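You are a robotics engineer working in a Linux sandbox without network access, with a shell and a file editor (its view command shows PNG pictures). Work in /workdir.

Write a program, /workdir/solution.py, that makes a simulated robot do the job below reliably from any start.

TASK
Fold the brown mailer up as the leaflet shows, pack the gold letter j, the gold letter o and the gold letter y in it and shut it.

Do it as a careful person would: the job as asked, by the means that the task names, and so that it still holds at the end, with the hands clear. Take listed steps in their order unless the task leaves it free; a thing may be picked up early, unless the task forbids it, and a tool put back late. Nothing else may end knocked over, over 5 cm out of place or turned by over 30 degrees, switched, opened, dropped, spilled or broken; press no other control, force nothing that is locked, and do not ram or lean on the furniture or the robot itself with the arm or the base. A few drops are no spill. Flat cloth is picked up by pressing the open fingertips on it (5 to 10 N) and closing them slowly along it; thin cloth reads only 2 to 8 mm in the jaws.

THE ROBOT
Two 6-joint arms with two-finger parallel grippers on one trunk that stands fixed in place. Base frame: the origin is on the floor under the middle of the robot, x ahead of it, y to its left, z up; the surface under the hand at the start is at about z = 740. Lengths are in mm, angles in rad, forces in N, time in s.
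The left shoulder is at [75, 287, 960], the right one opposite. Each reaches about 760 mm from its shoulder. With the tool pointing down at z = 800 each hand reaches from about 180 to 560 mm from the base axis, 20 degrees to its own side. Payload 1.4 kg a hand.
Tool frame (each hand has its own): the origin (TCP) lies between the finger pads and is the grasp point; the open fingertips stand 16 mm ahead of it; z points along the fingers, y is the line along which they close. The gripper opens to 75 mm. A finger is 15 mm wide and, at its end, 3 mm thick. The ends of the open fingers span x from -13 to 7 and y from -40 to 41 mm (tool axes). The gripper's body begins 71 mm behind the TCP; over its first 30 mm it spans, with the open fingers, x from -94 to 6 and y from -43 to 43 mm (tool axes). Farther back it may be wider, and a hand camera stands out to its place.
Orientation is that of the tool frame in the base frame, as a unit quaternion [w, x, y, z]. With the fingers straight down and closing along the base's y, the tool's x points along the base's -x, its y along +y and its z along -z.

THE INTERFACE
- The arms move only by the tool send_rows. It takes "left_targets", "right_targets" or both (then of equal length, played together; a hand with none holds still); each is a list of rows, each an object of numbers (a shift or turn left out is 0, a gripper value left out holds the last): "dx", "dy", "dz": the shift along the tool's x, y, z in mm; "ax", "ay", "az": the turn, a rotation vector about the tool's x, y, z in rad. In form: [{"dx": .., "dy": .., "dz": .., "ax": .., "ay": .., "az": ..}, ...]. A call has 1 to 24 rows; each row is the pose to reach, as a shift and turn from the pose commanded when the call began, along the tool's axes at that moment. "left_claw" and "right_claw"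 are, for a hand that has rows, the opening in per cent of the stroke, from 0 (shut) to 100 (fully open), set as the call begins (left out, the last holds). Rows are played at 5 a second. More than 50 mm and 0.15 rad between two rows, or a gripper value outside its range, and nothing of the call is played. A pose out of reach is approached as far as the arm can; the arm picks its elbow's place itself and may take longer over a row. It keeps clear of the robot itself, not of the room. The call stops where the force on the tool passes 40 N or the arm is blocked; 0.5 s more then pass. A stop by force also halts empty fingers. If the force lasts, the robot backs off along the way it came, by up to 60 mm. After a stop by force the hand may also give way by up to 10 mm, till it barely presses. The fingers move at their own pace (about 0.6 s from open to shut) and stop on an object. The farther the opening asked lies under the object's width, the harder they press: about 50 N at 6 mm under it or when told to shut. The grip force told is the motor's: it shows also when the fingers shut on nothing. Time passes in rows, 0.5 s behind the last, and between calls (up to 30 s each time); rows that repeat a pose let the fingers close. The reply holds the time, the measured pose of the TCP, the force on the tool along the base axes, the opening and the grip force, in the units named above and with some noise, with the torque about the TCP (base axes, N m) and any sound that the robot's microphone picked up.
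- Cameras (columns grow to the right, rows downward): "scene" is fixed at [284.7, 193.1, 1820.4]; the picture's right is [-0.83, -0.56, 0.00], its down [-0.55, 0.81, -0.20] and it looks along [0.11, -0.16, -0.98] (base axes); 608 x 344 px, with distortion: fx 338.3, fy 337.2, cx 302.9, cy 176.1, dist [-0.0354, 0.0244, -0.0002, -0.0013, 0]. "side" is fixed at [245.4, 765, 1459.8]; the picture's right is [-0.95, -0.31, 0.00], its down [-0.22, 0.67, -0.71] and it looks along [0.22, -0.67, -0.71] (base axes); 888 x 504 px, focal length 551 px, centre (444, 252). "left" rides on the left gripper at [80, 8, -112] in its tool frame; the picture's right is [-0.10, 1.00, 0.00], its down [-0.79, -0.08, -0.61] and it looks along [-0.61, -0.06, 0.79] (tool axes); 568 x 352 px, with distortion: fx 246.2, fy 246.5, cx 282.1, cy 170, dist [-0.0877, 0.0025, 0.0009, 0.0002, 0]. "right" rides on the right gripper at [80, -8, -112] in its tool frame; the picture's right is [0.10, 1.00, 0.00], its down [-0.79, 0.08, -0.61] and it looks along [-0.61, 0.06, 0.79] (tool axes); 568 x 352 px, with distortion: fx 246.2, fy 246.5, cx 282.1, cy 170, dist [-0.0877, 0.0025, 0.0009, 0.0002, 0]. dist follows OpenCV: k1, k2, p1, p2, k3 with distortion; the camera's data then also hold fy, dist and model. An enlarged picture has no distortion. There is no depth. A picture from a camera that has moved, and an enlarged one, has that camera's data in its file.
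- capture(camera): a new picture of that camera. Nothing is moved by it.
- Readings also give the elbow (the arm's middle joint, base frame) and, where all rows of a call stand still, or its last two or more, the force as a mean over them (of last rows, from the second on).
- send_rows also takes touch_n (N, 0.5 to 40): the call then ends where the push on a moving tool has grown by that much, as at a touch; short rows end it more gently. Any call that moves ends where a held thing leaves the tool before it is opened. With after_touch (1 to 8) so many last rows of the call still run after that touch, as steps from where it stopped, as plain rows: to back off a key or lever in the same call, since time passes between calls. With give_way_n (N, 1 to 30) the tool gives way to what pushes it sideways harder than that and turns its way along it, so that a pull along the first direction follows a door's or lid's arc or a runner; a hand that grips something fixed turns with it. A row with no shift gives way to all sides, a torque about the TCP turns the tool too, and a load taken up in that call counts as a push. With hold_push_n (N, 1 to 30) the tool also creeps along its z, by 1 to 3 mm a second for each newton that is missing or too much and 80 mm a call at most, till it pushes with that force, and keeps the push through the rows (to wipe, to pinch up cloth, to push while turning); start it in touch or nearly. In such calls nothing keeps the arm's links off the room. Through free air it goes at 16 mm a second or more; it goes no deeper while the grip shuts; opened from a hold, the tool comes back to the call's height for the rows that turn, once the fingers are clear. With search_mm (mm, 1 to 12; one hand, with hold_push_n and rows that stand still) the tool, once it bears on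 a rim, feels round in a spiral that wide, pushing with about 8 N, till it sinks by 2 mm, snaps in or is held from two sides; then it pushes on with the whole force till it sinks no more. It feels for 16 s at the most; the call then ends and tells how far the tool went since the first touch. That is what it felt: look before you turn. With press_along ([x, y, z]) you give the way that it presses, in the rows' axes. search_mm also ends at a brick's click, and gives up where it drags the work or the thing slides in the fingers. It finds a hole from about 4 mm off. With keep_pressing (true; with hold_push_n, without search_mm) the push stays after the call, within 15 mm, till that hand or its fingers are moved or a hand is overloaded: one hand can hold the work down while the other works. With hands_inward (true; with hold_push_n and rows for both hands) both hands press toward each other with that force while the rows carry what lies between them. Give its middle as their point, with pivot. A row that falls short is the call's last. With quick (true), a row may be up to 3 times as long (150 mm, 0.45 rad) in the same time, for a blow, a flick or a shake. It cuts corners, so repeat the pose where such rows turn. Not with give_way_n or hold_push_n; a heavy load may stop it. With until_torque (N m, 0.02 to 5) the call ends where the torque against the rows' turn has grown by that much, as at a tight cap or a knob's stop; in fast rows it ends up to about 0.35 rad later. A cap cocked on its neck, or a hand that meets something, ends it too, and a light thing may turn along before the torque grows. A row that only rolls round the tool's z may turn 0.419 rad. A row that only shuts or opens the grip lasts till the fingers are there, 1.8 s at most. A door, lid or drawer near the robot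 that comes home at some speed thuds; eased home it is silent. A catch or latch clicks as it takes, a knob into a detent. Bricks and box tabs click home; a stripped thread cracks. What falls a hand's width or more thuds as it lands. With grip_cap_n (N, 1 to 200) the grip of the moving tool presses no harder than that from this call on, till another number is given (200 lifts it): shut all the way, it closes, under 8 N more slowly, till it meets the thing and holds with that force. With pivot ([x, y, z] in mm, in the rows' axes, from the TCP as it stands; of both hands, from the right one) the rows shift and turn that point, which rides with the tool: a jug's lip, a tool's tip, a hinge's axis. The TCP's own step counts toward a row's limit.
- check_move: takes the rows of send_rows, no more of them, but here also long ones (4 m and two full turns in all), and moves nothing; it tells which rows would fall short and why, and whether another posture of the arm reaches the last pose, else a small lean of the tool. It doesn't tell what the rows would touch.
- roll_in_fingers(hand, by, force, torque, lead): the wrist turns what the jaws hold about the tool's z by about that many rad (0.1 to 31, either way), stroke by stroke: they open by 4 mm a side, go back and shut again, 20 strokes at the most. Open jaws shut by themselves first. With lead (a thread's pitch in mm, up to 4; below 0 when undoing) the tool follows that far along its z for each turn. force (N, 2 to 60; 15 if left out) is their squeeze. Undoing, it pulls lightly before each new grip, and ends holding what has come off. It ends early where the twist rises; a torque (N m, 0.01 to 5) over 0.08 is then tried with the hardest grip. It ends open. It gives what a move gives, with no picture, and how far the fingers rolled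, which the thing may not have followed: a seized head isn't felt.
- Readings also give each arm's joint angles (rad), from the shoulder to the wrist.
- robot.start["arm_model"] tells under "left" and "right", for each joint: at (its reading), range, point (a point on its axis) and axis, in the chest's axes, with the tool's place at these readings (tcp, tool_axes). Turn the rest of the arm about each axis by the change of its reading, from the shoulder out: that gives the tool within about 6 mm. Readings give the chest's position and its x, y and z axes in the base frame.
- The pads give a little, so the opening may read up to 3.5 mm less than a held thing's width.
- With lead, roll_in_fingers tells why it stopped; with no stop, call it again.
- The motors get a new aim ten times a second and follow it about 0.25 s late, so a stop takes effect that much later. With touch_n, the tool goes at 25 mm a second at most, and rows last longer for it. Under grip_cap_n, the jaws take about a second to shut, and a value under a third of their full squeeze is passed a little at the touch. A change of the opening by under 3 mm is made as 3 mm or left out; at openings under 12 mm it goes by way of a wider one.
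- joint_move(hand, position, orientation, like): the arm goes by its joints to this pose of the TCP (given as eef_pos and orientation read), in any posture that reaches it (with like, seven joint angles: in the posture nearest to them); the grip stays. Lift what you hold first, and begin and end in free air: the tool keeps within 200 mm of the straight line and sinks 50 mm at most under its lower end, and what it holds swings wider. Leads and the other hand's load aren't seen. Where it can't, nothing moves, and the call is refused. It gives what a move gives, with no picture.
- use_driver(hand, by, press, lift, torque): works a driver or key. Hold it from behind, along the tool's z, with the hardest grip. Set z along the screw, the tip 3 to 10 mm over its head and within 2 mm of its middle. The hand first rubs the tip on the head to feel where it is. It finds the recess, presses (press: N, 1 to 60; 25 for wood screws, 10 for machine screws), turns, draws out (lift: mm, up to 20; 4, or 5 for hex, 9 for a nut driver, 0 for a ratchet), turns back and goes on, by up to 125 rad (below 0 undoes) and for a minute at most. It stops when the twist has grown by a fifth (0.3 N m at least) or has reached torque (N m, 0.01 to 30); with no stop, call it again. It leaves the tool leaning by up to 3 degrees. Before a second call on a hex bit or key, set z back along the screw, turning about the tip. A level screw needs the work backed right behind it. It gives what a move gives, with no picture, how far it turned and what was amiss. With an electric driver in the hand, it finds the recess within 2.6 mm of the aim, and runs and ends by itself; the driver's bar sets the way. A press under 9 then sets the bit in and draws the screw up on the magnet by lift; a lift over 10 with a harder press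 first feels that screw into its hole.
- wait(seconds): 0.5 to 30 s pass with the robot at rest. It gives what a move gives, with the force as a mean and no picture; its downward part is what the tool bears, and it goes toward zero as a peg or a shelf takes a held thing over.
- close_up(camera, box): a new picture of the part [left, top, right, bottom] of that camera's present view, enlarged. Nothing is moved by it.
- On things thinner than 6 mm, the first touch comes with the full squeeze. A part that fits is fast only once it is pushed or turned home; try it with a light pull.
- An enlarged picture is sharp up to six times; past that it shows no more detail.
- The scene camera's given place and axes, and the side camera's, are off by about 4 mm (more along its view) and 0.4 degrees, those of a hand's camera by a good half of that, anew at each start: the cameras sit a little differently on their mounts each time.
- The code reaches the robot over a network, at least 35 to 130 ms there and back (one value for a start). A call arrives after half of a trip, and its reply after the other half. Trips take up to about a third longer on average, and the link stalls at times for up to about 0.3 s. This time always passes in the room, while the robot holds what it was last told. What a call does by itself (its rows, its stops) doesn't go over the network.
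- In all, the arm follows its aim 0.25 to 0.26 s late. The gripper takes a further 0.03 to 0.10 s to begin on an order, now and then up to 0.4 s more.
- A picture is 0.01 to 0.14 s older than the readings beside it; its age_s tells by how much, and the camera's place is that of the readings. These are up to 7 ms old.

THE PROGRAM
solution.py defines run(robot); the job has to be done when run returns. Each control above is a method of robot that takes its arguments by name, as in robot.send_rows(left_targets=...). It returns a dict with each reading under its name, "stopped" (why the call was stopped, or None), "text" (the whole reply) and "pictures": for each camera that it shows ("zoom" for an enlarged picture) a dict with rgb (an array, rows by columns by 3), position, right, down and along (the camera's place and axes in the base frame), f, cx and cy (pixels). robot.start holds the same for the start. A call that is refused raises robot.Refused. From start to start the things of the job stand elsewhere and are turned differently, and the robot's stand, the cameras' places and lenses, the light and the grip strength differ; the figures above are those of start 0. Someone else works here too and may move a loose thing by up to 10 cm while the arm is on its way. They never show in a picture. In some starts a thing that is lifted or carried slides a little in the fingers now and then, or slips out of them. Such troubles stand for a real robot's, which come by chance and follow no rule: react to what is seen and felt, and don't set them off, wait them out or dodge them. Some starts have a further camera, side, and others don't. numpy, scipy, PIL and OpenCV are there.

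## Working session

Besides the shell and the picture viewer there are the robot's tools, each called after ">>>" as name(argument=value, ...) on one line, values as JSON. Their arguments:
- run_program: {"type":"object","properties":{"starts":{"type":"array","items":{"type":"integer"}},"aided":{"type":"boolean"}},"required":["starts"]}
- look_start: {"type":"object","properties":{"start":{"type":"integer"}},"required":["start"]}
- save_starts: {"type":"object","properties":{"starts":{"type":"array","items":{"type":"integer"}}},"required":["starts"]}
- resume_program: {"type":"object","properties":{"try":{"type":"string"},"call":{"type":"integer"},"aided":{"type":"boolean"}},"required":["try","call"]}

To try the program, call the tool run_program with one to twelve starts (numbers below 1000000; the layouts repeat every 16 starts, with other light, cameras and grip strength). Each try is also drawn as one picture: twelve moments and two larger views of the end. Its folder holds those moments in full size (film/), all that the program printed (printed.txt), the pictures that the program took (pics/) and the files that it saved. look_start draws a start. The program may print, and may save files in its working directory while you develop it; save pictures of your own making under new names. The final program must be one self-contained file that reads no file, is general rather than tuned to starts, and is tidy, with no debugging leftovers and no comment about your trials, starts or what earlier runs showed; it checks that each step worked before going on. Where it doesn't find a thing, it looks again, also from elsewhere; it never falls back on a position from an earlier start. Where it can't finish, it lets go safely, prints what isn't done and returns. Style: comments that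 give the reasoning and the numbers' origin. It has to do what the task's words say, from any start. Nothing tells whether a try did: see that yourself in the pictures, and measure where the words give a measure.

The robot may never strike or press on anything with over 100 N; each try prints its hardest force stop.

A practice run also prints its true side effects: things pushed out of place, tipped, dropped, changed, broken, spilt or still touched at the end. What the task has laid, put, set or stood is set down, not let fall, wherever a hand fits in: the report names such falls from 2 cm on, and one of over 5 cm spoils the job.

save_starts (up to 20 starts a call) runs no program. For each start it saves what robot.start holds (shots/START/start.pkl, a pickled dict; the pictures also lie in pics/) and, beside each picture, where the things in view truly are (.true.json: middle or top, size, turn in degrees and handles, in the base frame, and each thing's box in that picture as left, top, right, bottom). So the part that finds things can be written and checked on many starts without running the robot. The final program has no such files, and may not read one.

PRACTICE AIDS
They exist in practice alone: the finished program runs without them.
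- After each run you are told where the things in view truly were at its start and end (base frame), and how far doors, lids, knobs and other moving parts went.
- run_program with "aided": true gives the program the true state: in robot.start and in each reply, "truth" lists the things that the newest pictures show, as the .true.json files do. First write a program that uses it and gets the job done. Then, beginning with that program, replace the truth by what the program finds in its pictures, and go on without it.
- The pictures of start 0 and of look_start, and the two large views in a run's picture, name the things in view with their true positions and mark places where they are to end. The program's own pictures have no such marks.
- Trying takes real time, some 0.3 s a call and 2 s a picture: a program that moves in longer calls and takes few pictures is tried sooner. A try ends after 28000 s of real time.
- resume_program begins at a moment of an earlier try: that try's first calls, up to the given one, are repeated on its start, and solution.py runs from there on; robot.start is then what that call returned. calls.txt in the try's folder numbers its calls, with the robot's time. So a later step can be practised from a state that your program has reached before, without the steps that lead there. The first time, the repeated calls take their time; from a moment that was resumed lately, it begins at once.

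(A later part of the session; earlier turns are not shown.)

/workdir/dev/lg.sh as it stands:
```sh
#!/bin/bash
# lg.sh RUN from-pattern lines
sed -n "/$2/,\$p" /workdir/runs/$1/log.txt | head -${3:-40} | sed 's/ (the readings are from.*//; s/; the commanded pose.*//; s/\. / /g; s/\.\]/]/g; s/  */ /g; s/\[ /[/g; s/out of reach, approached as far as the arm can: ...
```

```bash
cd /workdir; dev/lg.sh 057_start151 "^109 tips" 22 220; echo; for r in 149 152 159; do echo == $r; dev/lg.sh 057_start$r "kept fold_tuck" 34 190; done
```

```text
109 tips 0.5/2.9 w61 F4 -0.9/0.5 w61 F17 -1.3/0.5 w45 F18
110 raised l [96 113 26] F [-2 1 18] w 45.1 Lbe=51
111 * | stopped in row 1 (left hand): the force on the tool passed its limit at 40 N
119 over l [88 51 9] F [-3 4 10] w 0.0 Lbe=172
124 survey [331 173 -0] Lbe=92/91
124 == kept stand_first_ear t=243 box[331 172 0] t0 Lbe=91
133 look moved [0.3 -10.9 0.5] err [0.7 0.9 0.3] share 0.99 227
141 tips -1.1/4.7 w75 F19 -6.0/-3.0 w74 F32 -5.7/-2.8 w73 F32
142 raised l [-16 205 29] F [-1 -2 26] w 71.7 Li=49
153 tips 3.2/6.1 w75 F3 0.7/2.1 w75 F15 0.7/0.6 w59 F16
154 raised l [2 -199 12] F [0 -0 8] w 21.2 Ri=0
164 tips 3.0/4.6 w74 F3 0.5/0.5 w75 F16 0.6/-0.6 w56 F17
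165 raised l [-4 -196 4] F [2 -1 4] w 0.0 Ri=0
170 look moved [-2.5 7 -1.4] err [0.4 -0.1 -0 ] share 1.00 278
176 tips 3.0/2.8 w74 F3 0.1/-1.3 w75 F17 0.7/-1.0 w58 F18
177 raised l [3 -202 12] F [2 -1 10] w 23.3 Ri=1
179 !! retreat Setback("a panel's end slips from the finger") ['stand_ears', 'straddle'] box[367 196 -1] t0 Lbe=87
185 survey [367 197 -1] Lbe=88/87 Rbe=16/nan Rfe=-1/nan Lfe=-2/0
193 tips 3.1/5.9 w74 F4 0.6/2.2 w74 F16 0.9/1.2 w52 F17
194 raised l [2 -198 9] F [1 -1 7] w 12.6 Ri=1
199 look moved [-1.6 5.4 -0.9] err [0.7 -0.3 -0.4] share 1.00 280
205 tips 3.0/4.5 w74 F4 0.6/0.4 w75 F17 0.6/-0.3 w52 F17

== 149
599 == kept fold_tuck t=1152 box[390 143 -0] t0 Lt=92 Lw=86 Lfe=90 Lo=90 Li=88
605 follow [0 1 1] l [46 -6 224] F [1 -0 1] w 56.5 box[390 143 -0] t0 Tk=58 Lid=4
606 follow [-1 1 1] l [29 -6 207] F [2 -2 3] w 56.5 box[390 143 -0] t0 Tk=73 Lid=9
607 follow [-1 -0 1] l [24 -5 189] F [-1 0 2] w 56.5 box[390 143 -0] t0 Tk=88 Lid=11
608 follow [-1 -1 1] l [27 -5 176] F [-2 2 3] w 56.5 box[390 143 -0] t0 Tk=102 Lid=12
609 follow [-1 -2 1] l [30 -6 167] F [-2 2 4] w 56.5 box[390 143 -0] t0 Tk=112 Lid=12
610 follow [-2 -2 -1] l [25 -6 167] F [0 1 4] w 43.9 box[390 143 -0] t0 Tk=114 Lid=10
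611 follow [-2 -1 -1] l [7 -7 156] F [1 0 4] w 43.9 box[390 143 -0] t0 Tk=116 Lid=21
612 follow [-1 -1 -1] l [-10 -7 142] F [-0 -0 5] w 43.9 box[390 143 -0] t0 Tk=115 Lid=34
613 follow [2 -1 1] l [-25 -6 125] F [-1 0 3] w 44.3 box[390 143 -0] t0 Tk=113 Lid=48
614 follow [5 -1 5] l [-32 -6 108] F [-0 0 3] w 44.3 box[392 143 -0] t0 Tk=111 Lid=60
615 follow [8 -2 7] l [-34 -6 100] F [1 0 2] w 43.9 box[392 143 1] t0 Tk=110 Lid=65
616 follow [9 -2 8] l [-35 -6 95] F [0 -1 2] w 43.9 box[393 143 -0] t0 Tk=110 Lid=68
617 follow [10 -3 10] l [-35 -6 95] F [-0 2 2] w 43.9 box[393 143 -0] t0 Tk=110 Lid=69
618 follow [14 -4 10] l [-44 -5 100] F [-0 1 2] w 49.0 box[391 144 -0] t0 Tk=105 Lid=68
619 follow [14 -6 9] l [-55 -4 106] F [-1 0 2] w 70.2 box[389 144 -0] t0 Tk=105 Lid=68
620 follow [14 -7 8] l [-58 -4 97] F [-2 1 2] w 70.2 box[389 144 -0] t0 Tk=100 Lid=77
621 follow [14 -8 5] l [-60 -5 90] F [-1 0 4] w 69.8 box[389 144 -0] t0 Tk=96 Lid=82
622 follow [14 -9 3] l [-61 -5 82] F [-1 0 11] w 69.8 box[389 144 -0] t0 Tk=92 Lid=88
624 off l [-64 -3 160] F [-2 1 -2] w 70.2 box[389 144 -0] t0 Lid=84 Tk=95
626 survey [389 144 0] Lid=70/nan Tk=96/nan
631 lid angle 84 85 0.96 220 l [-214 396 243] F [1 0 -1] w 74.9 
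636 lid angle 86 85 0.95 229 r [-223 -682 242] F [-0 1 -0] w 74.9 
641 lid angle 84 83 0.97 156 l [-215 396 242] F [-1 -2 0] w 74.9 
646 follow [3 -1 5] l [41 -5 216] F [-0 0 -0] w 56.2 box[389 144 -0] t0 Lid=84 Tk=95
647 follow [3 -2 5] l [29 -4 207] F [2 -1 1] w 56.2 box[389 144 -0] t0 Lid=84 Tk=95
648 follow [1 -1 8] l [25 -7 185] F [-3 0 -2] w 56.2 box[389 144 -0] t0 Lid=84 Tk=95
649 follow [-3 -1 9] l [33 -6 175] F [-1 1 0] w 56.2 box[389 144 -0] t0 Lid=84 Tk=95
650 follow [-7 -1 9] l [36 -8 166] F [-2 0 -1] w 56.2 box[389 144 -0] t0 Lid=84 Tk=95
651 follow [-4 -0 7] l [18 -7 167] F [3 -2 0] w 43.9 box[389 144 -0] t0 Lid=84 Tk=95
652 follow [1 -1 9] l [1 -5 153] F [1 -1 1] w 43.9 box[389 144 -0] t0 Lid=84 Tk=95
653 follow [6 -3 10] l [-16 -4 141] F [2 -0 0] w 43.9 box[389 144 -0] t0 Lid=84 Tk=95
654 follow [11 -5 12] l [-27 -4 124] F [0 -0 -1] w 43.9 box[389 144 -0] t0 Lid=84 Tk=95
655 follow [13 -6 14] l [-32 -5 109] F [1 -0 0] w 43.9 box[389 144 -0] t0 Lid=84 Tk=95
== 152
507 == kept fold_tuck t=1007 box[384 153 -1] t0 Lt=91 Lfe=90 Lw=87 Lo=90 Li=88 Lbe=90
513 follow [-1 -1 1] l [47 -6 225] F [1 -0 2] w 56.0 box[384 153 -1] t0 Tk=56 Lid=5
514 follow [-2 -1 1] l [29 -6 207] F [-1 1 1] w 56.0 box[384 153 -1] t0 Tk=72 Lid=9
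515 follow [-2 -2 1] l [24 -5 189] F [-1 0 2] w 56.0 box[384 153 -1] t0 Tk=89 Lid=13
516 follow [-2 -3 1] l [27 -5 176] F [-2 2 3] w 56.0 box[384 153 -1] t0 Tk=104 Lid=13
517 follow [-2 -4 2] l [30 -6 166] F [-2 -0 2] w 56.0 box[384 153 -1] t0 Tk=115 Lid=9
518 follow [-5 -3 2] l [28 -7 165] F [3 -1 4] w 42.5 box[382 153 -1] t0 Tk=121 Lid=7
519 follow [-7 -1 1] l [10 -9 157] F [1 -0 4] w 42.5 box[382 153 -1] t0 Tk=121 Lid=18
520 follow [-11 2 -6] l [-3 -11 151] F [3 0 5] w 42.5 box[373 152 -2] t0 Tk=129 Lid=20
521 follow [-14 6 -14] l [-9 -13 141] F [2 0 7] w 42.7 box[372 152 -2] t3 Tk=141 Lid=22
522 follow [-14 9 -14] l [-26 -10 118] F [3 -0 8] w 43.0 box[340 156 -0] t5 Lid=22 Tk=149
523 follow [-14 14 -14] l [-22 -14 120] F [3 0 11] w 43.2 box[336 155 -2] t5 Lid=23 Tk=158
524 follow [-14 14 -14] l [-20 -17 124] F [2 0 10] w 43.2 box[336 155 -2] t5 Lid=24 Tk=163
525 follow [-14 14 -14] l [-21 -16 122] F [3 -0 10] w 43.0 box[336 155 -2] t4 Lid=25 Tk=162
526 follow [-14 14 -14] l [-38 -8 106] F [-4 -1 11] w 49.3 box[327 158 -3] t0 Lid=25 Tk=139
527 follow [-14 14 -14] l [-35 -8 110] F [-1 -1 12] w 70.7 box[328 158 -3] t7 Lid=18 Tk=107
528 follow [-14 14 -14] l [-23 -9 109] F [-1 1 16] w 70.7 box[330 158 -3] t15 Lid=23 Tk=107
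529 follow [-14 14 -14] l [-12 -10 106] F [0 1 20] w 70.9 box[331 158 -3] t18 Lid=24 Tk=107
530 follow [-14 14 -14] l [1 -14 99] F [1 -0 21] w 71.3 box[332 158 -3] t22 Lid=24 Tk=107
533 off l [4 -10 182] F [-1 0 -2] w 70.4 box[329 158 -3] t12 Tk=81 Lid=8
537 look moved [-61.3 11.9 -4.7] err [0.2 3 -0.3] share 0.97 275
537 survey [323 167 -5] Lid=92/nan Tk=92/80
538 * left hand  (row 24: joint 6 at its end (1 is at the shoulder); short by 6.0 mm and 0.052 rad) 
539 * left hand  (row 1: joint 6 at its end (1 is at the shoulder); short by 7.0 mm and 0.07 rad) 
540 * left hand  (row 1: joint 6 at its end (1 is at the shoulder); short by 16.0 mm and 0.122 rad) 
540 !! retreat Setback("a pose was out of the left arm's reach") ['lid_shut', '<genexpr>', 'lid_angle', 'travel'] box[323 164 -5] t0 Lt=91 Lw=87 Lo=90 Lfe=90 Li=88 Lbe=90 Lid=10 Tk=80 F=90 B
552 follow [2 -1 3] l [42 -5 219] F [-0 0 -2] w 56.0 box[323 164 -5] t0 Tk=80 Lid=10
553 follow [3 -2 5] l [28 -5 205] F [-1 0 -1] w 56.0 box[323 164 -5] t0 Tk=80 Lid=10
554 follow [-0 -2 6] l [27 -6 188] F [-0 -0 -0] w 56.0 box[323 164 -5] t0 Tk=94 Lid=11
555 follow [-3 -2 6] l [31 -7 176] F [-1 0 0] w 56.0 box[323 163 -5] t0 Tk=108 Lid=11
556 follow [-5 -2 6] l [33 -7 167] F [-2 -0 1] w 56.0 box[323 163 -5] t0 Tk=117 Lid=12
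557 follow [-4 0 5] l [21 -9 165] F [-0 -1 0] w 43.4 box[322 163 -5] t0 Tk=116 Lid=13
558 follow [-2 0 3] l [6 -7 158] F [2 1 2] w 43.6 box[320 165 -5] t0 Tk=117 Lid=20
559 follow [-9 2 -3] l [1 -8 151] F [2 1 4] w 43.6 box[320 165 -5] t0 Tk=125 Lid=23
== 159
487 == kept fold_tuck t=941 box[388 149 -3] t0 Lt=92 Lw=80 Lfe=90 Lo=90 Li=88
494 follow [-1 -0 2] l [47 -5 226] F [1 -0 2] w 56.0 box[388 149 -3] t0 Tk=54 Lid=5
495 follow [-2 -1 1] l [29 -5 207] F [0 -0 3] w 56.0 box[388 149 -3] t0 Tk=72 Lid=10
496 follow [-3 -3 -0] l [24 -4 190] F [-0 1 3] w 56.0 box[388 149 -3] t0 Tk=88 Lid=13
497 follow [-2 -4 -1] l [26 -4 176] F [-2 1 4] w 56.0 box[388 149 -3] t0 Tk=104 Lid=14
498 follow [-1 -5 1] l [29 -6 165] F [-6 2 1] w 56.0 box[388 149 -3] t0 Tk=115 Lid=8
499 follow [-4 -5 0] l [28 -6 165] F [-4 2 1] w 42.0 box[387 149 -3] t0 Tk=122 Lid=7
500 follow [-7 -4 1] l [11 -8 155] F [1 1 3] w 42.4 box[386 149 -3] t0 Tk=125 Lid=17
501 follow [-13 -1 -4] l [-0 -10 149] F [2 1 5] w 42.4 box[375 148 -4] t0 Tk=132 Lid=18
502 follow [-9 2 -4] l [-25 -10 127] F [3 -0 4] w 42.8 box[346 149 -4] t2 Tk=146 Lid=18
503 follow [-12 4 -11] l [-23 -10 122] F [2 -0 5] w 42.8 box[343 150 -4] t6 Lid=19 Tk=151
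504 follow [-14 7 -14] l [-13 -10 128] F [3 1 11] w 43.2 box[342 150 -4] t7 Lid=19 Tk=161
505 follow [-14 10 -14] l [-6 -10 133] F [3 1 12] w 43.6 box[342 150 -4] t7 Lid=19 Tk=168
506 follow [-14 12 -14] l [-6 -10 133] F [3 -1 12] w 43.6 box[342 149 -4] t7 Lid=19 Tk=168
507 follow [-14 12 -14] l [-27 -7 113] F [-3 -3 12] w 49.6 box[318 154 -5] t3 Lid=19 Tk=148
508 follow [-14 11 -14] l [-36 -6 112] F [-1 -3 13] w 69.6 box[320 155 -6] t10 Lid=18 Tk=107
509 follow [-14 10 -14] l [-23 -7 113] F [1 -0 16] w 69.8 box[321 155 -6] t15 Lid=19 Tk=107
510 follow [-14 11 -14] l [-6 -9 108] F [3 -0 18] w 70.0 box[323 155 -6] t20 Lid=19 Tk=107
511 follow [-14 12 -14] l [7 -8 102] F [3 -1 20] w 70.2 box[324 155 -6] t23 Lid=19 Tk=113
514 off l [6 -8 182] F [0 -0 -1] w 69.6 box[320 156 -6] t15 Tk=82 Lid=5
519 look moved [-75.3 7 -5.4] err [1.1 -2.7 -0.3] share 0.97 235
519 survey [315 160 -9] Lid=12/8 Tk=3/82
521 * left hand  (row 1: joint 6 at its end (1 is at the shoulder); short by 11.0 mm and 0.087 rad) | 
522 * left hand  (row 1: joint 6 at its end (1 is at the shoulder); short by 8.0 mm and 0.07 rad) | 
523 !! retreat Setback('the left arm cannot get there: it found no way there; nothing moved') ['lid_shut', '<genexpr>', 'lid_angle', 'travel'] box[314 163 -8] t0 Lt=94 Lw=79 Lo=90 Lfe=90 Li=
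536 follow [2 -1 3] l [42 -6 222] F [1 -0 0] w 56.0 box[314 163 -8] t0 Tk=82 Lid=8
537 follow [2 -2 4] l [28 -5 205] F [1 -0 0] w 56.0 box[314 163 -8] t0 Tk=82 Lid=8
538 follow [-0 -2 6] l [26 -7 187] F [-0 -0 -0] w 56.0 box[314 162 -8] t0 Tk=97 Lid=9
539 follow [-3 -2 6] l [31 -7 175] F [-3 0 -1] w 56.0 box[314 162 -8] t0 Tk=109 Lid=8
540 follow [-6 -2 6] l [34 -7 167] F [-1 0 -1] w 56.0 box[314 162 -8] t0 Tk=118 Lid=8
541 follow [-6 -1 5] l [23 -7 166] F [-2 -0 0] w 43.2 box[314 162 -8] t0 Tk=118 Lid=10
542 follow [-5 -1 3] l [7 -7 158] F [4 -0 3] w 43.4 box[308 164 -8] t0 Tk=121 Lid=17
543 follow [-9 -0 -2] l [-3 -7 149] F [3 1 3] w 43.4 box[300 165 -8] t0 Tk=131 Lid=18
544 follow [-4 -0 -0] l [-28 -7 125] F [3 0 2] w 43.6 box[267 169 -9] t1 Tk=144 Lid=18
```

```bash
cd /workdir; for r in 144 145 146 147 149 152 153 156 157 159; do echo == $r; sed -n '/kept pack_letters/,/kept fold_wings/p' runs/057_start$r/log.txt | grep -E "wing over|survey|\*|!!" | sed 's/\. / /g; s/\.\]/]/g; s/  */ /g; s/\[ /[/g' | cut -c1-130;  grep -B2 -m1 " off l" runs/057_start$r/log.txt | sed 's/\. / /g; s/\.\]/]/g; s/  */ /g; s/\[ /[/g' | cut -c1-120; grep "lid angle" runs/057_start$r/log.txt | cut -d' ' -f4-7 | tr '\n' ';'; echo; done; cat dev/k2_model.py | head -75
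```

```text
== 144
440 wing over r [55 -42 136] F [-4 -3 1] w 0.0 box[381 147 -1] t0 Rw=168 Lid=2
456 wing over l [54 44 135] F [-3 0 1] w 0.0 box[384 145 -2] t0 Lw=168 Lid=1
463 survey [383 146 -2] Lw=88/87 Rw=86/nan
274 seen 88 l [44 90 48] F [2 2 2] w 2.1 
277 both held 11 r [-3 -68 65] F [1 0 15] w 61.4 box[391 184 22] t0 Rfe=89 Rbe=93 B=88
280 helper off l [43 243 157] F [-1 -1 -0] w 30.1 box[391 184 22] t0 F=88 B=88 Lid=0
90 90 0.97 214;90 90 0.92 214;86 85 0.89 192;
== 145
443 wing over r [53 -43 136] F [-2 -1 1] w 0.0 box[390 144 0] t0 Rw=165 Lid=2
460 wing over l [53 45 134] F [-3 2 -2] w 0.0 box[397 142 -1] t0 Lw=167 Lid=1
467 survey [396 143 -0] Lw=87/86 Rw=88/nan
286 seen 87 l [45 95 51] F [-0 1 6] w 2.1 
289 both held 8 r [-3 -65 67] F [1 -1 13] w 61.2 box[388 198 20] t0 Rfe=87 Rbe=83 B=89
292 helper off l [43 249 162] F [-1 -1 1] w 30.1 box[388 198 20] t0 B=89 F=89 Lid=-0
88 90 0.83 218;90 91 0.92 205;86 87 0.91 144;
== 146
510 wing over r [54 -41 138] F [-1 -1 -0] w 0.0 box[383 150 1] t1 Rw=170 Lid=1
525 wing over l [54 46 134] F [-2 1 -1] w 0.0 box[393 149 0] t0 Lw=165 Lid=1
531 survey [393 149 0] Lw=88/86 Rw=86/nan
319 seen 90 l [32 95 43] F [2 1 3] w 2.3 
322 both held 14 r [-11 -67 67] F [2 0 15] w 61.2 box[396 182 25] t0 Rbe=97 Rfe=89 B=87
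325 helper off l [30 244 156] F [0 -1 -2] w 30.4 box[396 182 25] t0 B=86 Lid=-0 F=70
92 91 0.94 213;92 92 0.91 205;90 88 0.96 143;
== 147
446 wing over r [54 -40 138] F [-3 -1 1] w 0.0 box[384 147 0] t0 Rw=172 Lid=1
462 wing over l [55 44 134] F [-1 1 0] w 0.0 box[393 145 0] t0 Lw=169 Lid=1
468 survey [392 145 0] Lw=87/88 Rw=90/nan
275 seen 88 l [40 96 46] F [-4 2 9] w 2.0 
278 both held 11 r [-4 -68 66] F [3 0 15] w 61.2 box[389 194 24] t0 Rfe=86 Rbe=89 B=88
281 helper off l [38 246 158] F [-1 -2 -1] w 30.0 box[389 194 24] t0 F=87 B=88 Lid=-0
90 90 0.95 218;90 88 0.93 231;90 85 0.91 167;
== 149
562 wing over r [54 -41 139] F [-1 -1 0] w 0.0 box[387 146 -0] t0 Rw=169 Lid=2
578 wing over l [53 43 134] F [-2 1 -0] w 0.0 box[392 143 -0] t0 Lw=168 Lid=1
584 survey [392 144 -0] Lw=86/86 Rw=87/nan
408 seen 88 l [43 94 49] F [-1 -0 7] w 2.2 
411 both held 7 r [-3 -67 70] F [-1 -1 14] w 61.2 box[396 186 22] t0 Rbe=92 Rfe=87 B=88
414 helper off l [42 243 163] F [1 -1 1] w 30.2 box[396 186 22] t0 B=88 F=88 Lid=-0
84 85 0.96 220;86 85 0.95 229;84 83 0.97 156;84 85 0.98 232;86 85 0.96 224;84 78 0.97 153;84 85 0.96 226;86 85 0.96 224;84 79 0.96 159;84 85 0.97 231;86 84 0.97 212;84 83 0.97 150;
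== 152
467 wing over r [73 -76 131] F [-2 -8 2] w 0.0 box[374 162 2] t9 Rw=91 Lid=10
484 wing over l [55 44 135] F [-2 -0 -0] w 0.0 box[387 154 -1] t0 Lw=168 Lid=1
491 survey [387 156 -1] Lw=88/87 Rw=88/nan
285 seen 87 l [39 96 44] F [-0 0 5] w 2.2 
288 both held 10 r [-2 -68 66] F [3 1 13] w 61.7 box[402 190 22] t0 Rbe=91 Rfe=86 B=88
291 helper off l [37 248 157] F [1 1 -1] w 30.2 box[402 190 22] t0 F=88 B=87 Lid=-0

== 153
471 wing over r [53 -44 135] F [-1 -1 1] w 0.0 box[385 144 -2] t0 Rw=163 Lid=2
488 wing over l [52 41 135] F [-2 1 -0] w 0.0 box[390 143 -3] t0 Lw=167 Lid=1
495 survey [389 144 -3] Lw=87/87 Rw=84/nan
313 seen 89 l [45 94 48] F [3 -1 3] w 2.3 
316 both held 10 r [-4 -66 67] F [2 0 14] w 62.3 box[400 190 21] t0 Rfe=86 Rbe=89 B=88
319 helper off l [39 246 157] F [1 -1 -0] w 30.4 box[400 190 21] t0 F=88 B=88 Lid=-0
92 92 0.94 211;92 92 0.94 201;92 90 0.94 145;
== 156
654 wing over r [53 -41 136] F [-1 -1 0] w 0.0 box[384 145 1] t0 Rw=172 Lid=1
670 wing over l [53 45 134] F [-2 1 0] w 0.0 box[389 144 -0] t0 Lw=169 Lid=1
677 survey [389 146 -0] Lw=89/87 Rw=88/nan
498 seen 85 l [42 95 51] F [-1 0 5] w 2.2 
501 both held 9 r [1 -69 68] F [1 -0 13] w 61.9 box[378 227 24] t0 Rbe=93 Rfe=88 B=87
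504 helper off l [38 255 179] F [-1 -2 -2] w 30.2 box[378 227 24] t0 B=87 F=88 Lid=-0
90 90 0.83 216;90 88 0.94 232;90 89 0.91 158;
== 157
647 wing over r [52 -44 135] F [-2 -1 -0] w 0.0 box[386 149 1] t0 Rw=168 Lid=2
664 wing over l [54 44 135] F [-2 0 0] w 0.0 box[390 147 1] t0 Lw=171 Lid=1
671 survey [390 147 1] Lw=91/88 Rw=88/nan
495 seen 87 l [43 92 50] F [1 0 7] w 2.0 
498 both held 11 r [-3 -68 66] F [-1 -1 15] w 61.2 box[412 185 20] t0 Rbe=92 Rfe=88 B=88
501 helper off l [39 241 160] F [-1 -2 -1] w 30.0 box[412 185 20] t0 B=88 F=86 Lid=-0
90 90 0.95 216;90 88 0.95 228;90 90 0.95 172;
== 159
444 wing over r [52 -45 134] F [-3 -1 -0] w 0.0 box[388 151 -1] t0 Rw=161 Lid=2
459 * left hand out of reach, approached as far as the arm can: row 2 (row 2: joint 4 at its end (1 is at the shoulder); short by 
460 * left hand out of reach, approached as far as the arm can: row 1 (row 1: joint 4 at its end (1 is at the shoulder); short by 
463 wing over l [52 47 128] F [-1 1 -1] w 0.0 box[394 147 -3] t0 Lw=155 Lid=1
471 survey [393 148 -3] Lw=80/80 Rw=82/nan
288 seen 87 l [43 93 49] F [-5 1 11] w 2.2 
291 both held 9 r [-5 -65 68] F [-2 -1 15] w 61.2 box[387 190 20] t0 Rfe=88 Rbe=93 B=88
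294 helper off l [39 242 161] F [-1 -1 -1] w 30.4 box[387 190 20] t0 F=87 B=88 Lid=0

from k1_geom import *  # DEV

# --------------------------------------------------------------------------
# The mailer.  Its frame has the origin on the table under the middle of the
# floor, u toward the lid, v to the left.  The figures were measured on
# enlarged pictures of the flat blank; the creases lie in the card's mid-plane.
# --------------------------------------------------------------------------

CARD = 3.0
WALL_U, WALL_HEIGHT = 61.5, 74.5          # creases of the front and back wall
EAR_V, EAR_END = 95.0, 152.3
SIDE_V, RIM_V, INNER_V, SIDE_END = 98.3, 173.3, 180.1, 252.5
LID_U, TUCK_U, TUCK_END = 136.0, 256.0, 324.7
WING_V, WING_END = 86.0, 152.0


def mirrored(half):
    return half + [(u, -v) for u, v in reversed(half)]


def make_panels():
    """name: (parent, a point of the crease, its axis, corners when flat)."""
    panels = {
        "floor": (None, None, None, mirrored([(-WALL_U, SIDE_V), (WALL_U, SIDE_V)])),
        "front": ("floor", (-WALL_U, 0), (0, 1),
                  mirrored([(-127.3, 5), (-131, 8.7), (-LID_U, 10), (-LID_U, EAR_V), (-WALL_U, EAR_V)])),
        "back": ("floor", (WALL_U, 0), (0, -1), mirrored([(WALL_U, EAR_V), (LID_U, EAR_V)])),
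        "lid": ("back", (LID_U, 0), (0, -1), mirrored([(LID_U, WING_V), (TUCK_U, WING_V)])),
        "tuck": ("lid", (TUCK_U, 0), (0, -1),
                 mirrored([(TUCK_U, 82), (304.7, 82), (312.4, 80.5), (318.8, 76.1), (323.2, 69.7), (TUCK_END, 62)])),
    }
    ear = [(134, EAR_V), (132, 127.7), (118, EAR_END), (68.3, EAR_END), (64.3, 148.3), (64.3, EAR_V)]
    wing = [(139, WING_V), (142, 103), (150, 118), (160, 129.5), (170, 139), (189, WING_END), (225.7, WING_END),
            (249.4, WING_V)]
    inner = [(58.3, INNER_V), (55.7, SIDE_END), (44, SIDE_END), (42.5, 255.7), (22, 255.7), (20.5, SIDE_END)]
    for s in (1, -1):
        for name, parent, crease, corners in (
                ("front ear", "front", EAR_V, [(-u, v) for u, v in ear]),
                ("back ear", "back", EAR_V, ear),
                ("wing", "lid", WING_V, wing),
                ("outer", "floor", SIDE_V, [(-62.5, SIDE_V), (-62.5, RIM_V), (62.5, RIM_V), (62.5, SIDE_V)]),
                ("rim", ("outer", s), RIM_V, [(-58.5, RIM_V), (-58.3, INNER_V), (58.3, INNER_V), (58.5, RIM_V)]),
                ("inner", ("rim", s), INNER_V,
                 inner + [(-u, v) for u, v in reversed(inner)])):
            panels[name, s] = (parent, (0, s * crease), (s, 0), [(u, s * v) for u, v in corners])
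    return panels


PANELS = make_panels()


def panel_poses(angles):
    """Where each panel has gone from its flat place, for crease angles in degrees."""
    poses = {"floor": np.eye(4)}
    for name, (parent, point, axis, _) in PANELS.items():
        if parent is not None:
            poses[name] = poses[parent] @ hinge(np.array([*point, CARD / 2]), (*axis, 0), angles.get(name, 0) * DEG)
    return poses


def card_clearance(points, angles):
    """Least distance of points to the panels that are off the table, each taken as a rectangle."""
    least = np.inf
    for name, place in panel_poses(angles).items():
        if not np.allclose(place, np.eye(4)):
            corners, local = np.array(PANELS[name][3]), apply(inv(place), points)
            beyond = np.maximum([*corners.min(0), 0] - local, local - [*corners.max(0), CARD])
            least = min(least, np.linalg.norm(np.maximum(beyond, 0), axis=1).min())
    return least


def panel_edge(corners):
    """Points every 5 mm round a panel, and the edge's direction there (zero within 3 mm of a corner)."""
    corners = np.c_[corners, np.zeros(len(corners))]
    points, directions = [], []
```

```bash
cd /workdir; for r in 144 145 146 147 153 156 157; do echo == $r; sed -n '/kept fold_tuck/,$p' runs/057_start$r/log.txt | grep -B4 -m1 " off l" | sed 's/\. / /g; s/\.\]/]/g; s/  */ /g; s/\[ /[/g' | cut -c1-120; done; dev/lg.sh 057_start152 "kept pack_letters" 14 200; cd dev; python3 tv.py 057_start152 455 495 4 0.5
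```

```text
== 144
499 follow [14 -6 8] l [-56 -3 105] F [-0 0 1] w 70.1 box[377 146 -1] t0 Tk=104 Lid=69
500 follow [14 -8 8] l [-59 -3 97] F [-3 1 2] w 70.1 box[377 146 -1] t0 Tk=100 Lid=78
501 follow [14 -10 7] l [-60 -4 87] F [-1 0 2] w 69.9 box[377 146 -1] t0 Tk=94 Lid=85
502 follow [14 -11 8] l [-61 -4 78] F [-1 1 8] w 69.9 box[377 146 -1] t0 Tk=88 Lid=91
504 off l [-63 -2 159] F [-0 0 -1] w 70.1 box[377 146 -1] t0 Lid=91 Tk=88
== 145
503 follow [14 -6 8] l [-56 -5 106] F [0 1 1] w 70.0 box[393 143 -1] t0 Tk=105 Lid=68
504 follow [14 -7 7] l [-59 -5 98] F [-0 1 2] w 70.0 box[393 143 -1] t0 Tk=100 Lid=77
505 follow [14 -8 7] l [-61 -5 86] F [-1 0 2] w 70.0 box[393 143 -1] t0 Tk=94 Lid=86
506 follow [14 -9 9] l [-61 -5 77] F [0 -0 10] w 69.6 box[393 143 -1] t0 Tk=88 Lid=91
508 off l [-63 -4 159] F [-1 -0 -1] w 70.0 box[393 143 -1] t0 Lid=91 Tk=88
== 146
567 follow [14 -8 10] l [-57 -6 108] F [-1 0 1] w 69.5 box[387 147 0] t0 Tk=105 Lid=68
568 follow [14 -8 9] l [-60 -6 99] F [-1 -0 2] w 69.5 box[387 147 0] t0 Tk=101 Lid=76
569 follow [14 -8 8] l [-61 -6 86] F [-0 -2 1] w 69.5 box[387 147 0] t0 Tk=95 Lid=85
570 follow [14 -8 12] l [-62 -6 76] F [-0 -1 6] w 69.5 box[387 147 0] t0 Tk=88 Lid=91
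572 off l [-66 -5 157] F [2 -1 -0] w 69.5 box[387 147 0] t0 Lid=91 Tk=88
== 147
503 follow [14 -6 8] l [-56 -7 106] F [-0 0 1] w 70.2 box[390 147 1] t0 Tk=104 Lid=69
504 follow [14 -6 8] l [-59 -6 98] F [-1 0 1] w 70.2 box[390 147 1] t0 Tk=100 Lid=77
505 follow [14 -7 7] l [-60 -5 86] F [-0 -1 2] w 69.8 box[390 147 1] t0 Tk=94 Lid=85
506 follow [14 -8 10] l [-61 -5 76] F [-0 -0 8] w 69.8 box[390 147 1] t0 Tk=88 Lid=91
508 off l [-65 -5 155] F [-0 0 -1] w 69.8 box[390 147 1] t0 Lid=91 Tk=88
== 153
532 follow [14 -4 9] l [-58 -4 105] F [-1 0 0] w 70.3 box[379 146 -2] t0 Tk=104 Lid=70
533 follow [14 -6 9] l [-61 -4 97] F [-1 1 2] w 70.3 box[379 146 -2] t0 Tk=100 Lid=78
534 follow [14 -7 8] l [-62 -5 86] F [-1 1 2] w 70.3 box[379 146 -2] t0 Tk=94 Lid=85
535 follow [14 -8 10] l [-62 -5 77] F [-1 1 7] w 70.3 box[379 146 -2] t0 Tk=88 Lid=91
537 off l [-67 -4 157] F [-0 -1 -2] w 70.3 box[379 146 -2] t0 Lid=91 Tk=88
== 156
713 follow [14 -6 10] l [-57 -5 106] F [-1 1 1] w 69.8 box[383 147 1] t0 Tk=104 Lid=70
714 follow [14 -7 10] l [-60 -6 97] F [-3 0 2] w 69.8 box[383 147 1] t0 Tk=99 Lid=79
715 follow [14 -8 9] l [-60 -5 87] F [-1 -1 2] w 69.8 box[383 147 1] t0 Tk=94 Lid=86
716 follow [14 -9 9] l [-61 -5 79] F [-0 1 9] w 69.8 box[383 147 1] t0 Tk=88 Lid=91
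718 off l [-62 -4 158] F [-1 0 -1] w 69.8 box[383 147 1] t0 Lid=91 Tk=88
== 157
707 follow [14 -7 9] l [-56 -5 106] F [-0 0 0] w 69.8 box[385 146 2] t0 Tk=104 Lid=69
708 follow [14 -8 9] l [-59 -5 97] F [0 1 1] w 69.8 box[385 146 2] t0 Tk=100 Lid=78
709 follow [14 -9 8] l [-59 -5 87] F [0 0 3] w 69.8 box[385 146 2] t0 Tk=95 Lid=85
710 follow [14 -9 10] l [-61 -6 76] F [-0 1 8] w 69.8 box[385 146 2] t0 Tk=88 Lid=91
712 off l [-62 -4 158] F [-0 0 -0] w 69.8 box[385 146 2] t0 Lid=91 Tk=88
458 == kept pack_letters t=891 box[379 150 -0] t0 Lt=92 Lfe=90 Lo=90 Li=88 Lbe=90
462 lid held l [61 53 182] F [-1 1 -1] w 2.5 box[379 150 -0] t0 Tk=0 Lid=1
466 wing 80 r [40 -112 141] F [3 -2 -0] w 0.0 box[370 153 -2] t0 Rw=31 Lid=-1
467 wing over r [73 -76 131] F [-2 -8 2] w 0.0 box[374 162 2] t9 Rw=91 Lid=10
476 look moved [-3.4 2.9 0.2] err [2.8 -1.8 0 ] share 0.98 384
479 lid held r [62 -53 183] F [-1 -1 0] w 2.5 box[376 155 -0] t0 Tk=1 Lid=-0
483 wing 80 l [33 112 143] F [4 4 1] w 0.0 box[371 154 2] t0 Lw=48 Lid=-0
484 wing over l [55 44 135] F [-2 -0 -0] w 0.0 box[387 154 -1] t0 Lw=168 Lid=1
491 look moved [9.5 1.5 -0.5] err [0.3 1.7 0.1] share 0.99 349
491 survey [387 156 -1] Lw=88/87 Rw=88/nan
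491 == kept fold_wings t=971 box[387 154 -1] t0 Lt=91 Lfe=90 Lw=87 Lo=90 Li=88 Lbe=90
496 lid held r [61 -53 181] F [-0 -1 -0] w 2.5 box[387 153 -1] t0 Tk=0 Lid=0
501 tuck r [29 -58 191] F [-3 -3 8] w 2.2 box[385 152 -0] t5 Tk=96 Lid=7
507 look moved [-2.6 -0.7 0.3] err [0.6 2.2 0.3] share 0.98 291
```

View /workdir/pics/m.png

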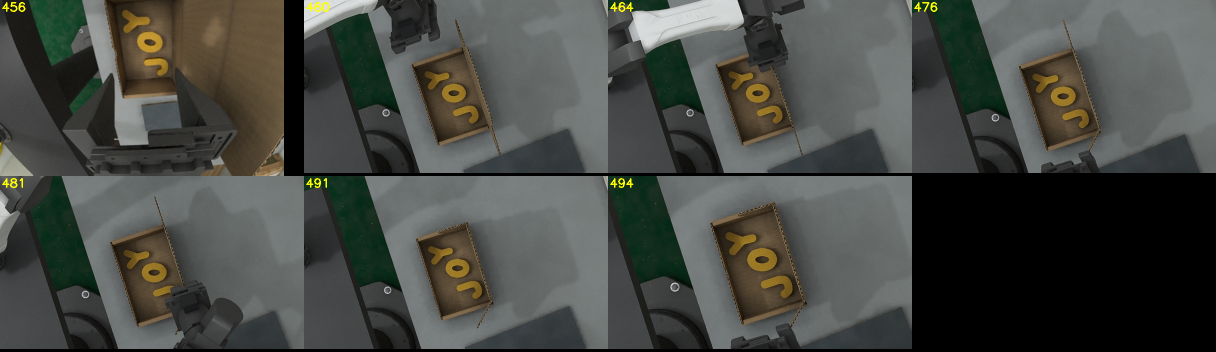

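```bash
cd /workdir
dev/lg.sh 057_start149 "kept build_right" 30 230; dev/lg.sh 057_start152 "kept build_right" 30 230;  cat dev/k5_letters.py
```

```text
483 == kept build_right_wall t=914 box[379 147 -0] t0 Lt=92 Lfe=90 Lo=90 Li=88 Lbe=90
487 dark 1.00 l [-213 393 244] F [1 -1 -0] w 25.6 
487 dark 0.99 l [-213 393 244] F [1 -1 -0] w 25.6 
487 dark 0.99 l [-213 393 244] F [1 -1 -0] w 25.6 
487 letters j 0.96 [251 -169 90] e[2 1 -1] o 0.95 [339 -168 -90] e[2 1 -181] y 0.95 [426 -167 90] e[1 1 -1] 
487 plan j 1.7 slot 54 w30 lean 25 r [-207 -689 261] F [1 -0 -0] w 26.3 
492 seen b 0.81 [248 -169 90] e[-1 1 -1] 
497 * | stopped in row 4 (right hand): the held thing left the tool
498 grip j r [-110 -324 14] F [-1 -2 16] w 11.2 
506 down j r [6 39 10] F [-1 -1 1] w 9.0 
508 plan o 1.9 slot 0 w48 lean 25 r [4 41 108] F [-1 -3 -1] w 41.0 
512 seen b 0.83 [339 -169 -90] e[2 0 -181] 
517 grip o r [-34 -314 15] F [-0 -1 -0] w 31.0 
524 down o r [-6 -2 11] F [1 1 -0] w 27.4 
526 plan y 2.6 slot -54 w15 lean 33 r [-7 -3 106] F [-0 -1 -1] w 58.3 
529 seen b 0.95 [428 -170 90] e[3 -2 -1] 
534 grip y r [72 -314 14] F [0 0 1] w 9.4 
541 down y r [20 -51 17] F [-0 -1 1] w 9.4 
545 survey [380 144 -0] 
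551 inside o 0.93 [-13 1 -106] e[1 1 -179] y 0.93 [1 -52 92] e[1 0 1] j 0.87 [14 62 72] e[2 0 1] {'j': [13.0, 61.0, 3.0], 'o': [-14.0, 0.0, 3.0], 'y': [-1.0, -53.0, 3.0]}
553 == kept pack_letters t=1046 box[380 144 -0] t0 Lt=92 Lfe=90 Lo=90 Li=88 Lbe=90
557 lid held l [61 51 181] F [-0 -0 -0] w 2.5 box[378 144 -0] t0 Tk=-0 Lid=0
561 wing 80 r [34 -111 141] F [3 -2 -0] w 0.0 box[371 146 -1] t0 Rw=49 Lid=-1
562 wing over r [54 -41 139] F [-1 -1 0] w 0.0 box[387 146 -0] t0 Rw=169 Lid=2
570 look moved [6.2 0.5 0.2] err [0.2 0.8 0.5] share 0.99 270
573 lid held r [62 -52 182] F [1 1 1] w 2.5 box[385 146 -0] t0 Tk=-0 Lid=0
577 wing 80 l [30 110 144] F [3 2 1] w 0.0 box[380 144 2] t0 Lw=55 Lid=-0
578 wing over l [53 43 134] F [-2 1 -0] w 0.0 box[392 143 -0] t0 Lw=168 Lid=1
584 look moved [6.1 -1.7 -0.3] err [0.9 0.1 0.2] share 0.99 275
584 survey [392 144 -0] Lw=86/86 Rw=87/nan
358 == kept build_right_wall t=675 box[379 150 -0] t0 Lt=92 Lfe=90 Lo=90 Li=88 Lbe=90
362 dark 1.00 l [-212 389 243] F [-1 -1 0] w 25.7 
362 dark 0.96 l [-212 389 243] F [-1 -1 0] w 25.7 
362 dark 0.98 l [-212 389 243] F [-1 -1 0] w 25.7 
362 letters o 0.98 [486 -74 -88] e[0 -1 -181] j 0.98 [399 -78 92] e[1 -1 -1] y 0.97 [574 -70 92] e[1 0 -1] 
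362 plan j 1.6 slot 54 w30 lean 25 r [-203 -692 242] F [1 0 0] w 25.6 
367 seen b 0.78 [396 -80 92] e[-2 -3 -1] 
372 grip j r [34 -237 10] F [-1 0 0] w 0.0 
372 !! retreat Setback('the letter j is not in the fingers') ['pack_letters', 'pack', 'check_grip', 'expect'] box[379 150 -0] t0 Rbe=90 Ro=90 Ri=86 Rt=93 Rfe=90 B=89 F=89
378 survey [379 150 -0] 
382 look moved [-0.4 -0.3 0.1] err [0.3 -0.3 0 ] share 0.83 70
384 inside {'j': [11.0, -216.0, 9.0], 'o': [108.0, -223.0, 9.0], 'y': [195.0, -219.0, 9.0]}
390 dark 0.91 l [-211 390 245] F [-1 -0 -1] w 74.7 
390 dark 1.00 l [-211 390 245] F [-1 -0 -1] w 74.7 
390 dark 0.97 l [-211 390 245] F [-1 -0 -1] w 74.7 
390 letters j 0.97 [390 -66 162] e[1 0 0] o 0.97 [486 -74 -88] e[0 -1 -181] y 0.97 [574 -70 92] e[1 0 -1] 
394 dark 1.00 l [-211 390 245] F [-1 -0 -1] w 74.7 
394 dark 0.89 l [-211 390 245] F [-1 -0 -1] w 74.7 
394 dark 0.99 l [-211 390 245] F [-1 -0 -1] w 74.7 
394 letters o 0.97 [486 -74 -88] e[0 -1 -181] j 0.97 [389 -66 162] e[0 0 0] y 0.97 [573 -70 92] e[0 0 -1] 
394 plan j 1.7 slot -54 w15 lean 25 r [-206 -691 243] F [1 -1 0] w 0.0 
398 seen b 0.88 [387 -67 160] e[-2 -1 -2] 
403 grip j r [-7 -223 11] F [-0 -0 0] w 9.9 
410 down j r [7 -39 8] F [1 2 0] w 9.9 
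412 plan o 1.3 slot 0 w45 lean 25 r [3 -42 103] F [-1 -4 -0] w 25.9 
416 seen b 0.84 [484 -74 -86] e[-2 -1 -179] 
421 grip o r [108 -223 12] F [1 1 1] w 29.5 
422 travel tight {'room': 5, 'a': 32, 'b': 17, 'tried': 38}
428 down o r [7 5 10] F [-1 -2 2] w 26.6 
430 plan y 1.9 slot 54 w15 lean 33 r [6 6 110] F [1 2 -0] w 55.6 
from k4_arm import *  # DEV

# --------------------------------------------------------------------------
# The letters: flat prisms whose strokes have round ends.  Their centre lines
# were measured on enlarged pictures; a letter's frame lies on its underside.
# --------------------------------------------------------------------------

LETTER_THICK, STROKE = 16.0, 7.7


def centre_line(corners):
    return np.concatenate([np.linspace(a, b, int(np.hypot(*np.subtract(a, b)) / 1.2) + 2)
                           for a, b in zip(corners, corners[1:])])


LETTERS = {
    "j": centre_line([(14.3, 20.8), (14.3, -8), (12, -15), (7, -19.5), (0, -20.8), (-7, -19.5), (-12, -15), (-14.3, -9)]),
    "o": centre_line([(14.8 * np.cos(a), 20.8 * np.sin(a)) for a in np.linspace(0, 2 * np.pi, 25)]),
    "y": centre_line([(0, -20.8), (0, -0.5), (14.8, 20.8), (0, -0.5), (-14.8, 20.8)]),
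}
PAD = np.array([-3.5, 0, 8.5])         # middle of the part of a finger that meets a letter (tool axes)


class Letter:
    def __init__(self, name, line, place, score=0.0):
        self.name, self.line, self.place, self.score = name, line, place, score

    def points(self, place=None):
        return apply(self.place if place is None else place, np.pad(self.line[::3], ((0, 0), (0, 1))))


def search_letter(photo, guess, radius, turn):
    """Where, within radius and turn (degrees) of the guess, gold best fills the letter's shape and leaves a border
    of 5 mm free.  A perfect match scores 1.  Only what is gold from underside to top is the letter's footprint."""
    def search(place, radius, step, turns):
        grid = level_grid(place[:3, 3], radius + 36, step)
        gold = np.min([sample(photo.gold, photo.pixels(grid + [0, 0, z])) for z in (0, 8, LETTER_THICK)], 0)
        for heading in heading_of(place) + turns:
            off = cKDTree(guess.line).query((level_grid(0, 36, step) @ rz(heading * DEG))[..., :2])[0] - STROKE
            shape = np.clip(-off / step, -1, 1) * (off < 5)
            scores = cv2.matchTemplate(gold.astype(np.float32), shape.astype(np.float32), cv2.TM_CCORR)
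            _, score, _, cell = cv2.minMaxLoc(scores)
            at = place[:3, 3] + [*(np.array(cell) - len(scores) // 2) * step, 0]
            yield Letter(guess.name, guess.line, pose(at, rz(heading * DEG)), score / shape[shape > 0].sum())

    rough = max(search(guess.place, radius, 2, np.arange(-turn, turn + 1, 12)), key=lambda letter: letter.score)
    return max(search(rough.place, 4, 0.75, np.arange(-10, 11, 2)), key=lambda letter: letter.score)


def read_letters(views, radius, least):
    """The letters that are seen near some spots.  views: (photo, spot).  The best matches take their places first,
    since a j also fits much of an o.  A j may lie on its face."""
    shapes = [*LETTERS.items(), ("j", LETTERS["j"] * [-1, 1])]
    matches = [search_letter(photo, Letter(name, line, pose(spot)), radius, 180)
               for photo, spot in views for name, line in shapes]
    found = {}
    for letter in sorted(matches, key=lambda letter: -letter.score):
        if letter.score > least and all(gap(letter.place, other.place, 0) > 20 for other in found.values()):
            found.setdefault(letter.name, letter)
    return found


def letter_grips(letter):
    """(cost, frame, width) of grips from outside; the jaws close along the frame's y.
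    A grip is good if the pads meet square faces, also when they are 4 mm off."""
    grips = []
    for turn in range(0, 180, 15):
        along, across = (letter.line @ rz(turn * DEG)[:2, :2]).T

        def contacts(at):
            past_pad = np.maximum(np.abs(along - at) - 10, 0)
            bulge = np.where(past_pad < STROKE, np.sqrt(np.abs(STROKE ** 2 - past_pad ** 2)), -np.inf)
            low, high = np.argmin(across - bulge), np.argmax(across + bulge)
            return across[low] - bulge[low], across[high] + bulge[high], max(past_pad[[low, high]]) / STROKE

        found = []
        for at in np.arange(along.min() + 2, along.max() - 1, 2.0):
            low, high, slant = np.array([contacts(at + off) for off in (0, -4, 4)]).T
            if slant[0] < 0.3 and slant.max() < 0.6 and np.ptp(high - low) < 5:
                width = high[0] - low[0]
                frame = pose(matrix=rz(turn * DEG)) @ pose([at, (low[0] + high[0]) / 2, 0])
                found.append((2 * slant.mean() + abs(at) / 60 + max(width - 45, 0) / 25, frame, width))
        for narrow in (True, False):
            grips += sorted((g for g in found if (g[2] < 30) == narrow), key=lambda g: g[0])[:1]
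    return grips


def wall_clearance(points):
    """Least distance of points (mailer's frame; last but one axis) to the standing walls, lid and wings."""
    points = np.abs(points) * [0, 1, 0] + points * [1, 0, 1]
    slabs = (([-63, 0, 0], [-60, 100, 78]), ([-63, 90, 0], [63, 100, 78]), ([60, 0, 0], [63, 90, 266]),
             ([60, 0, 78], [63, WING_END, 192]))
    return np.min([np.linalg.norm(np.maximum(np.maximum(low - points, points - high), 0), axis=-1).min(-1)
                   for low, high in slabs], 0)


def gap_to(points, others):
    """Least level distance from points (last but one axis) to the strokes of other letters."""
    if not others:
        return np.full(points.shape[:-2], 50.0)
    distance = cKDTree(np.concatenate(others)[:, :2]).query(points[..., :2])[0]
    return distance.min(-1) - STROKE


def pad_at(frame, lean, height=LETTER_THICK / 2 + 2):
    axes = attitude(0, lean)
    return frame @ pose([0, 0, height] - axes @ PAD, axes)


def backed_off(tool, distance):
    return tool @ pose([0, 0, -distance])


def pick_choices(arm, letter, box, others):
    """(cost, frame on the letter, width, lean) of the ways in which the arm can take a letter, best first."""
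    choices = []
    for cost, grip, width in letter_grips(letter):
        points = hand_points(min(width + 22, 75))
        for frame in (grip, grip @ pose(matrix=rz(np.pi))):
            for lean in (5, 15, 25, 33, 40, 46):
                tool = pad_at(letter.place @ frame, lean)
                if inverse(arm.side, tool)[1] < 0:
                    continue
                room = min(arm.margin(t) for t in (tool, backed_off(tool, 95)))
                placed = apply(tool, points)
                free = min(gap_to(placed[placed[:, 2] < letter.place[2, 3] + LETTER_THICK + 3], others),
                           *(wall_clearance(apply(inv(box) @ backed_off(tool, d), points)) - 6 for d in (0, 50, 95)))
                if room > 0.02 and free > 2:
                    choices.append((cost + abs(lean - 25) / 30 + max(0.15 - room, 0) * 10 + max(8 - free, 0) / 4,
                                    frame, width, lean))
    return sorted(choices, key=lambda choice: choice[0])


def place_choice(arm, letter, frame, width, lean, box, slot, packed):
    """(cost, tool, the letter's pose) in the mailer's frame for setting a held letter down near v = slot.
    It stays 12 mm off the walls, where wings and tuck come down.  The fingers are thick at their roots,
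    so near a side wall they have to lean toward it; the letter then settles by up to a centimetre."""
    spots = np.array([(u, v, CARD) for u in range(-36, 37, 6) for v in slot + np.arange(-32, 33, 4)])
    points = hand_points(width + 10)
    held = inv(pad_at(frame, lean))
    rim = np.concatenate([letter.points(held @ pose(STROKE * rz(a)[:, 0])) for a in np.arange(6) * np.pi / 3])
    best = (np.inf, None, None)
    for heading in range(-105, 106, 15):
        lying = pose(matrix=rz(heading * DEG)) @ inv(frame)
        strokes = letter.points(lying) + spots[:, None]
        inside = np.min([strokes[..., 0] + 60, 66 - strokes[..., 0], 90 - np.abs(strokes[..., 1])], 0).min(1) - STROKE
        cost = (np.maximum(13 - inside, 0) / 2 + np.maximum(5 - gap_to(strokes, packed) + STROKE, 0) / 3
                + ((lying[1, 3] + spots[:, 1] - slot) / 7) ** 2)
        good = np.argsort(cost)[:50]
        for tilt, bank in itertools.product((0, -8, 8, -16, 16), (0, 9, 17, 25) if slot else (0, -9, 9)):
            axes = attitude(heading, lean + tilt, bank * np.sign(slot + 1))
            tool = pose(-axes @ PAD, axes)
            tool[2, 3] -= apply(tool, np.r_[rim, points[:12]])[:, 2].min()
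            slanted = (tilt ** 2 + bank ** 2) / 20 ** 2
            if cost[good[0]] + slanted > best[0] or inverse(arm.side, box @ shifted(tool, [0, slot, 0]))[1] < -0.2:
                continue
            hand = apply(tool, points) + spots[good, None]
            low = hand[:, hand[0, :, 2] < CARD + LETTER_THICK + 3]
            total = (cost[good] + slanted + np.maximum(14 - wall_clearance(hand), 0) ** 2 / 16
                     + np.maximum(3 - gap_to(low, packed), 0) / 3)
            for k in np.argsort(total)[:8]:
                if total[k] >= best[0]:
                    break
                there = shifted(tool, spots[good[k]])
                room = min(inverse(arm.side, box @ shifted(there, [0, 0, z]))[1] for z in (0, 100))
                price = total[k] + max(0.2 - room, 0) * 12
                if room > 0.08 and price < best[0]:
                    best = (price, there, shifted(lying, spots[good[k]]))
    return best
```

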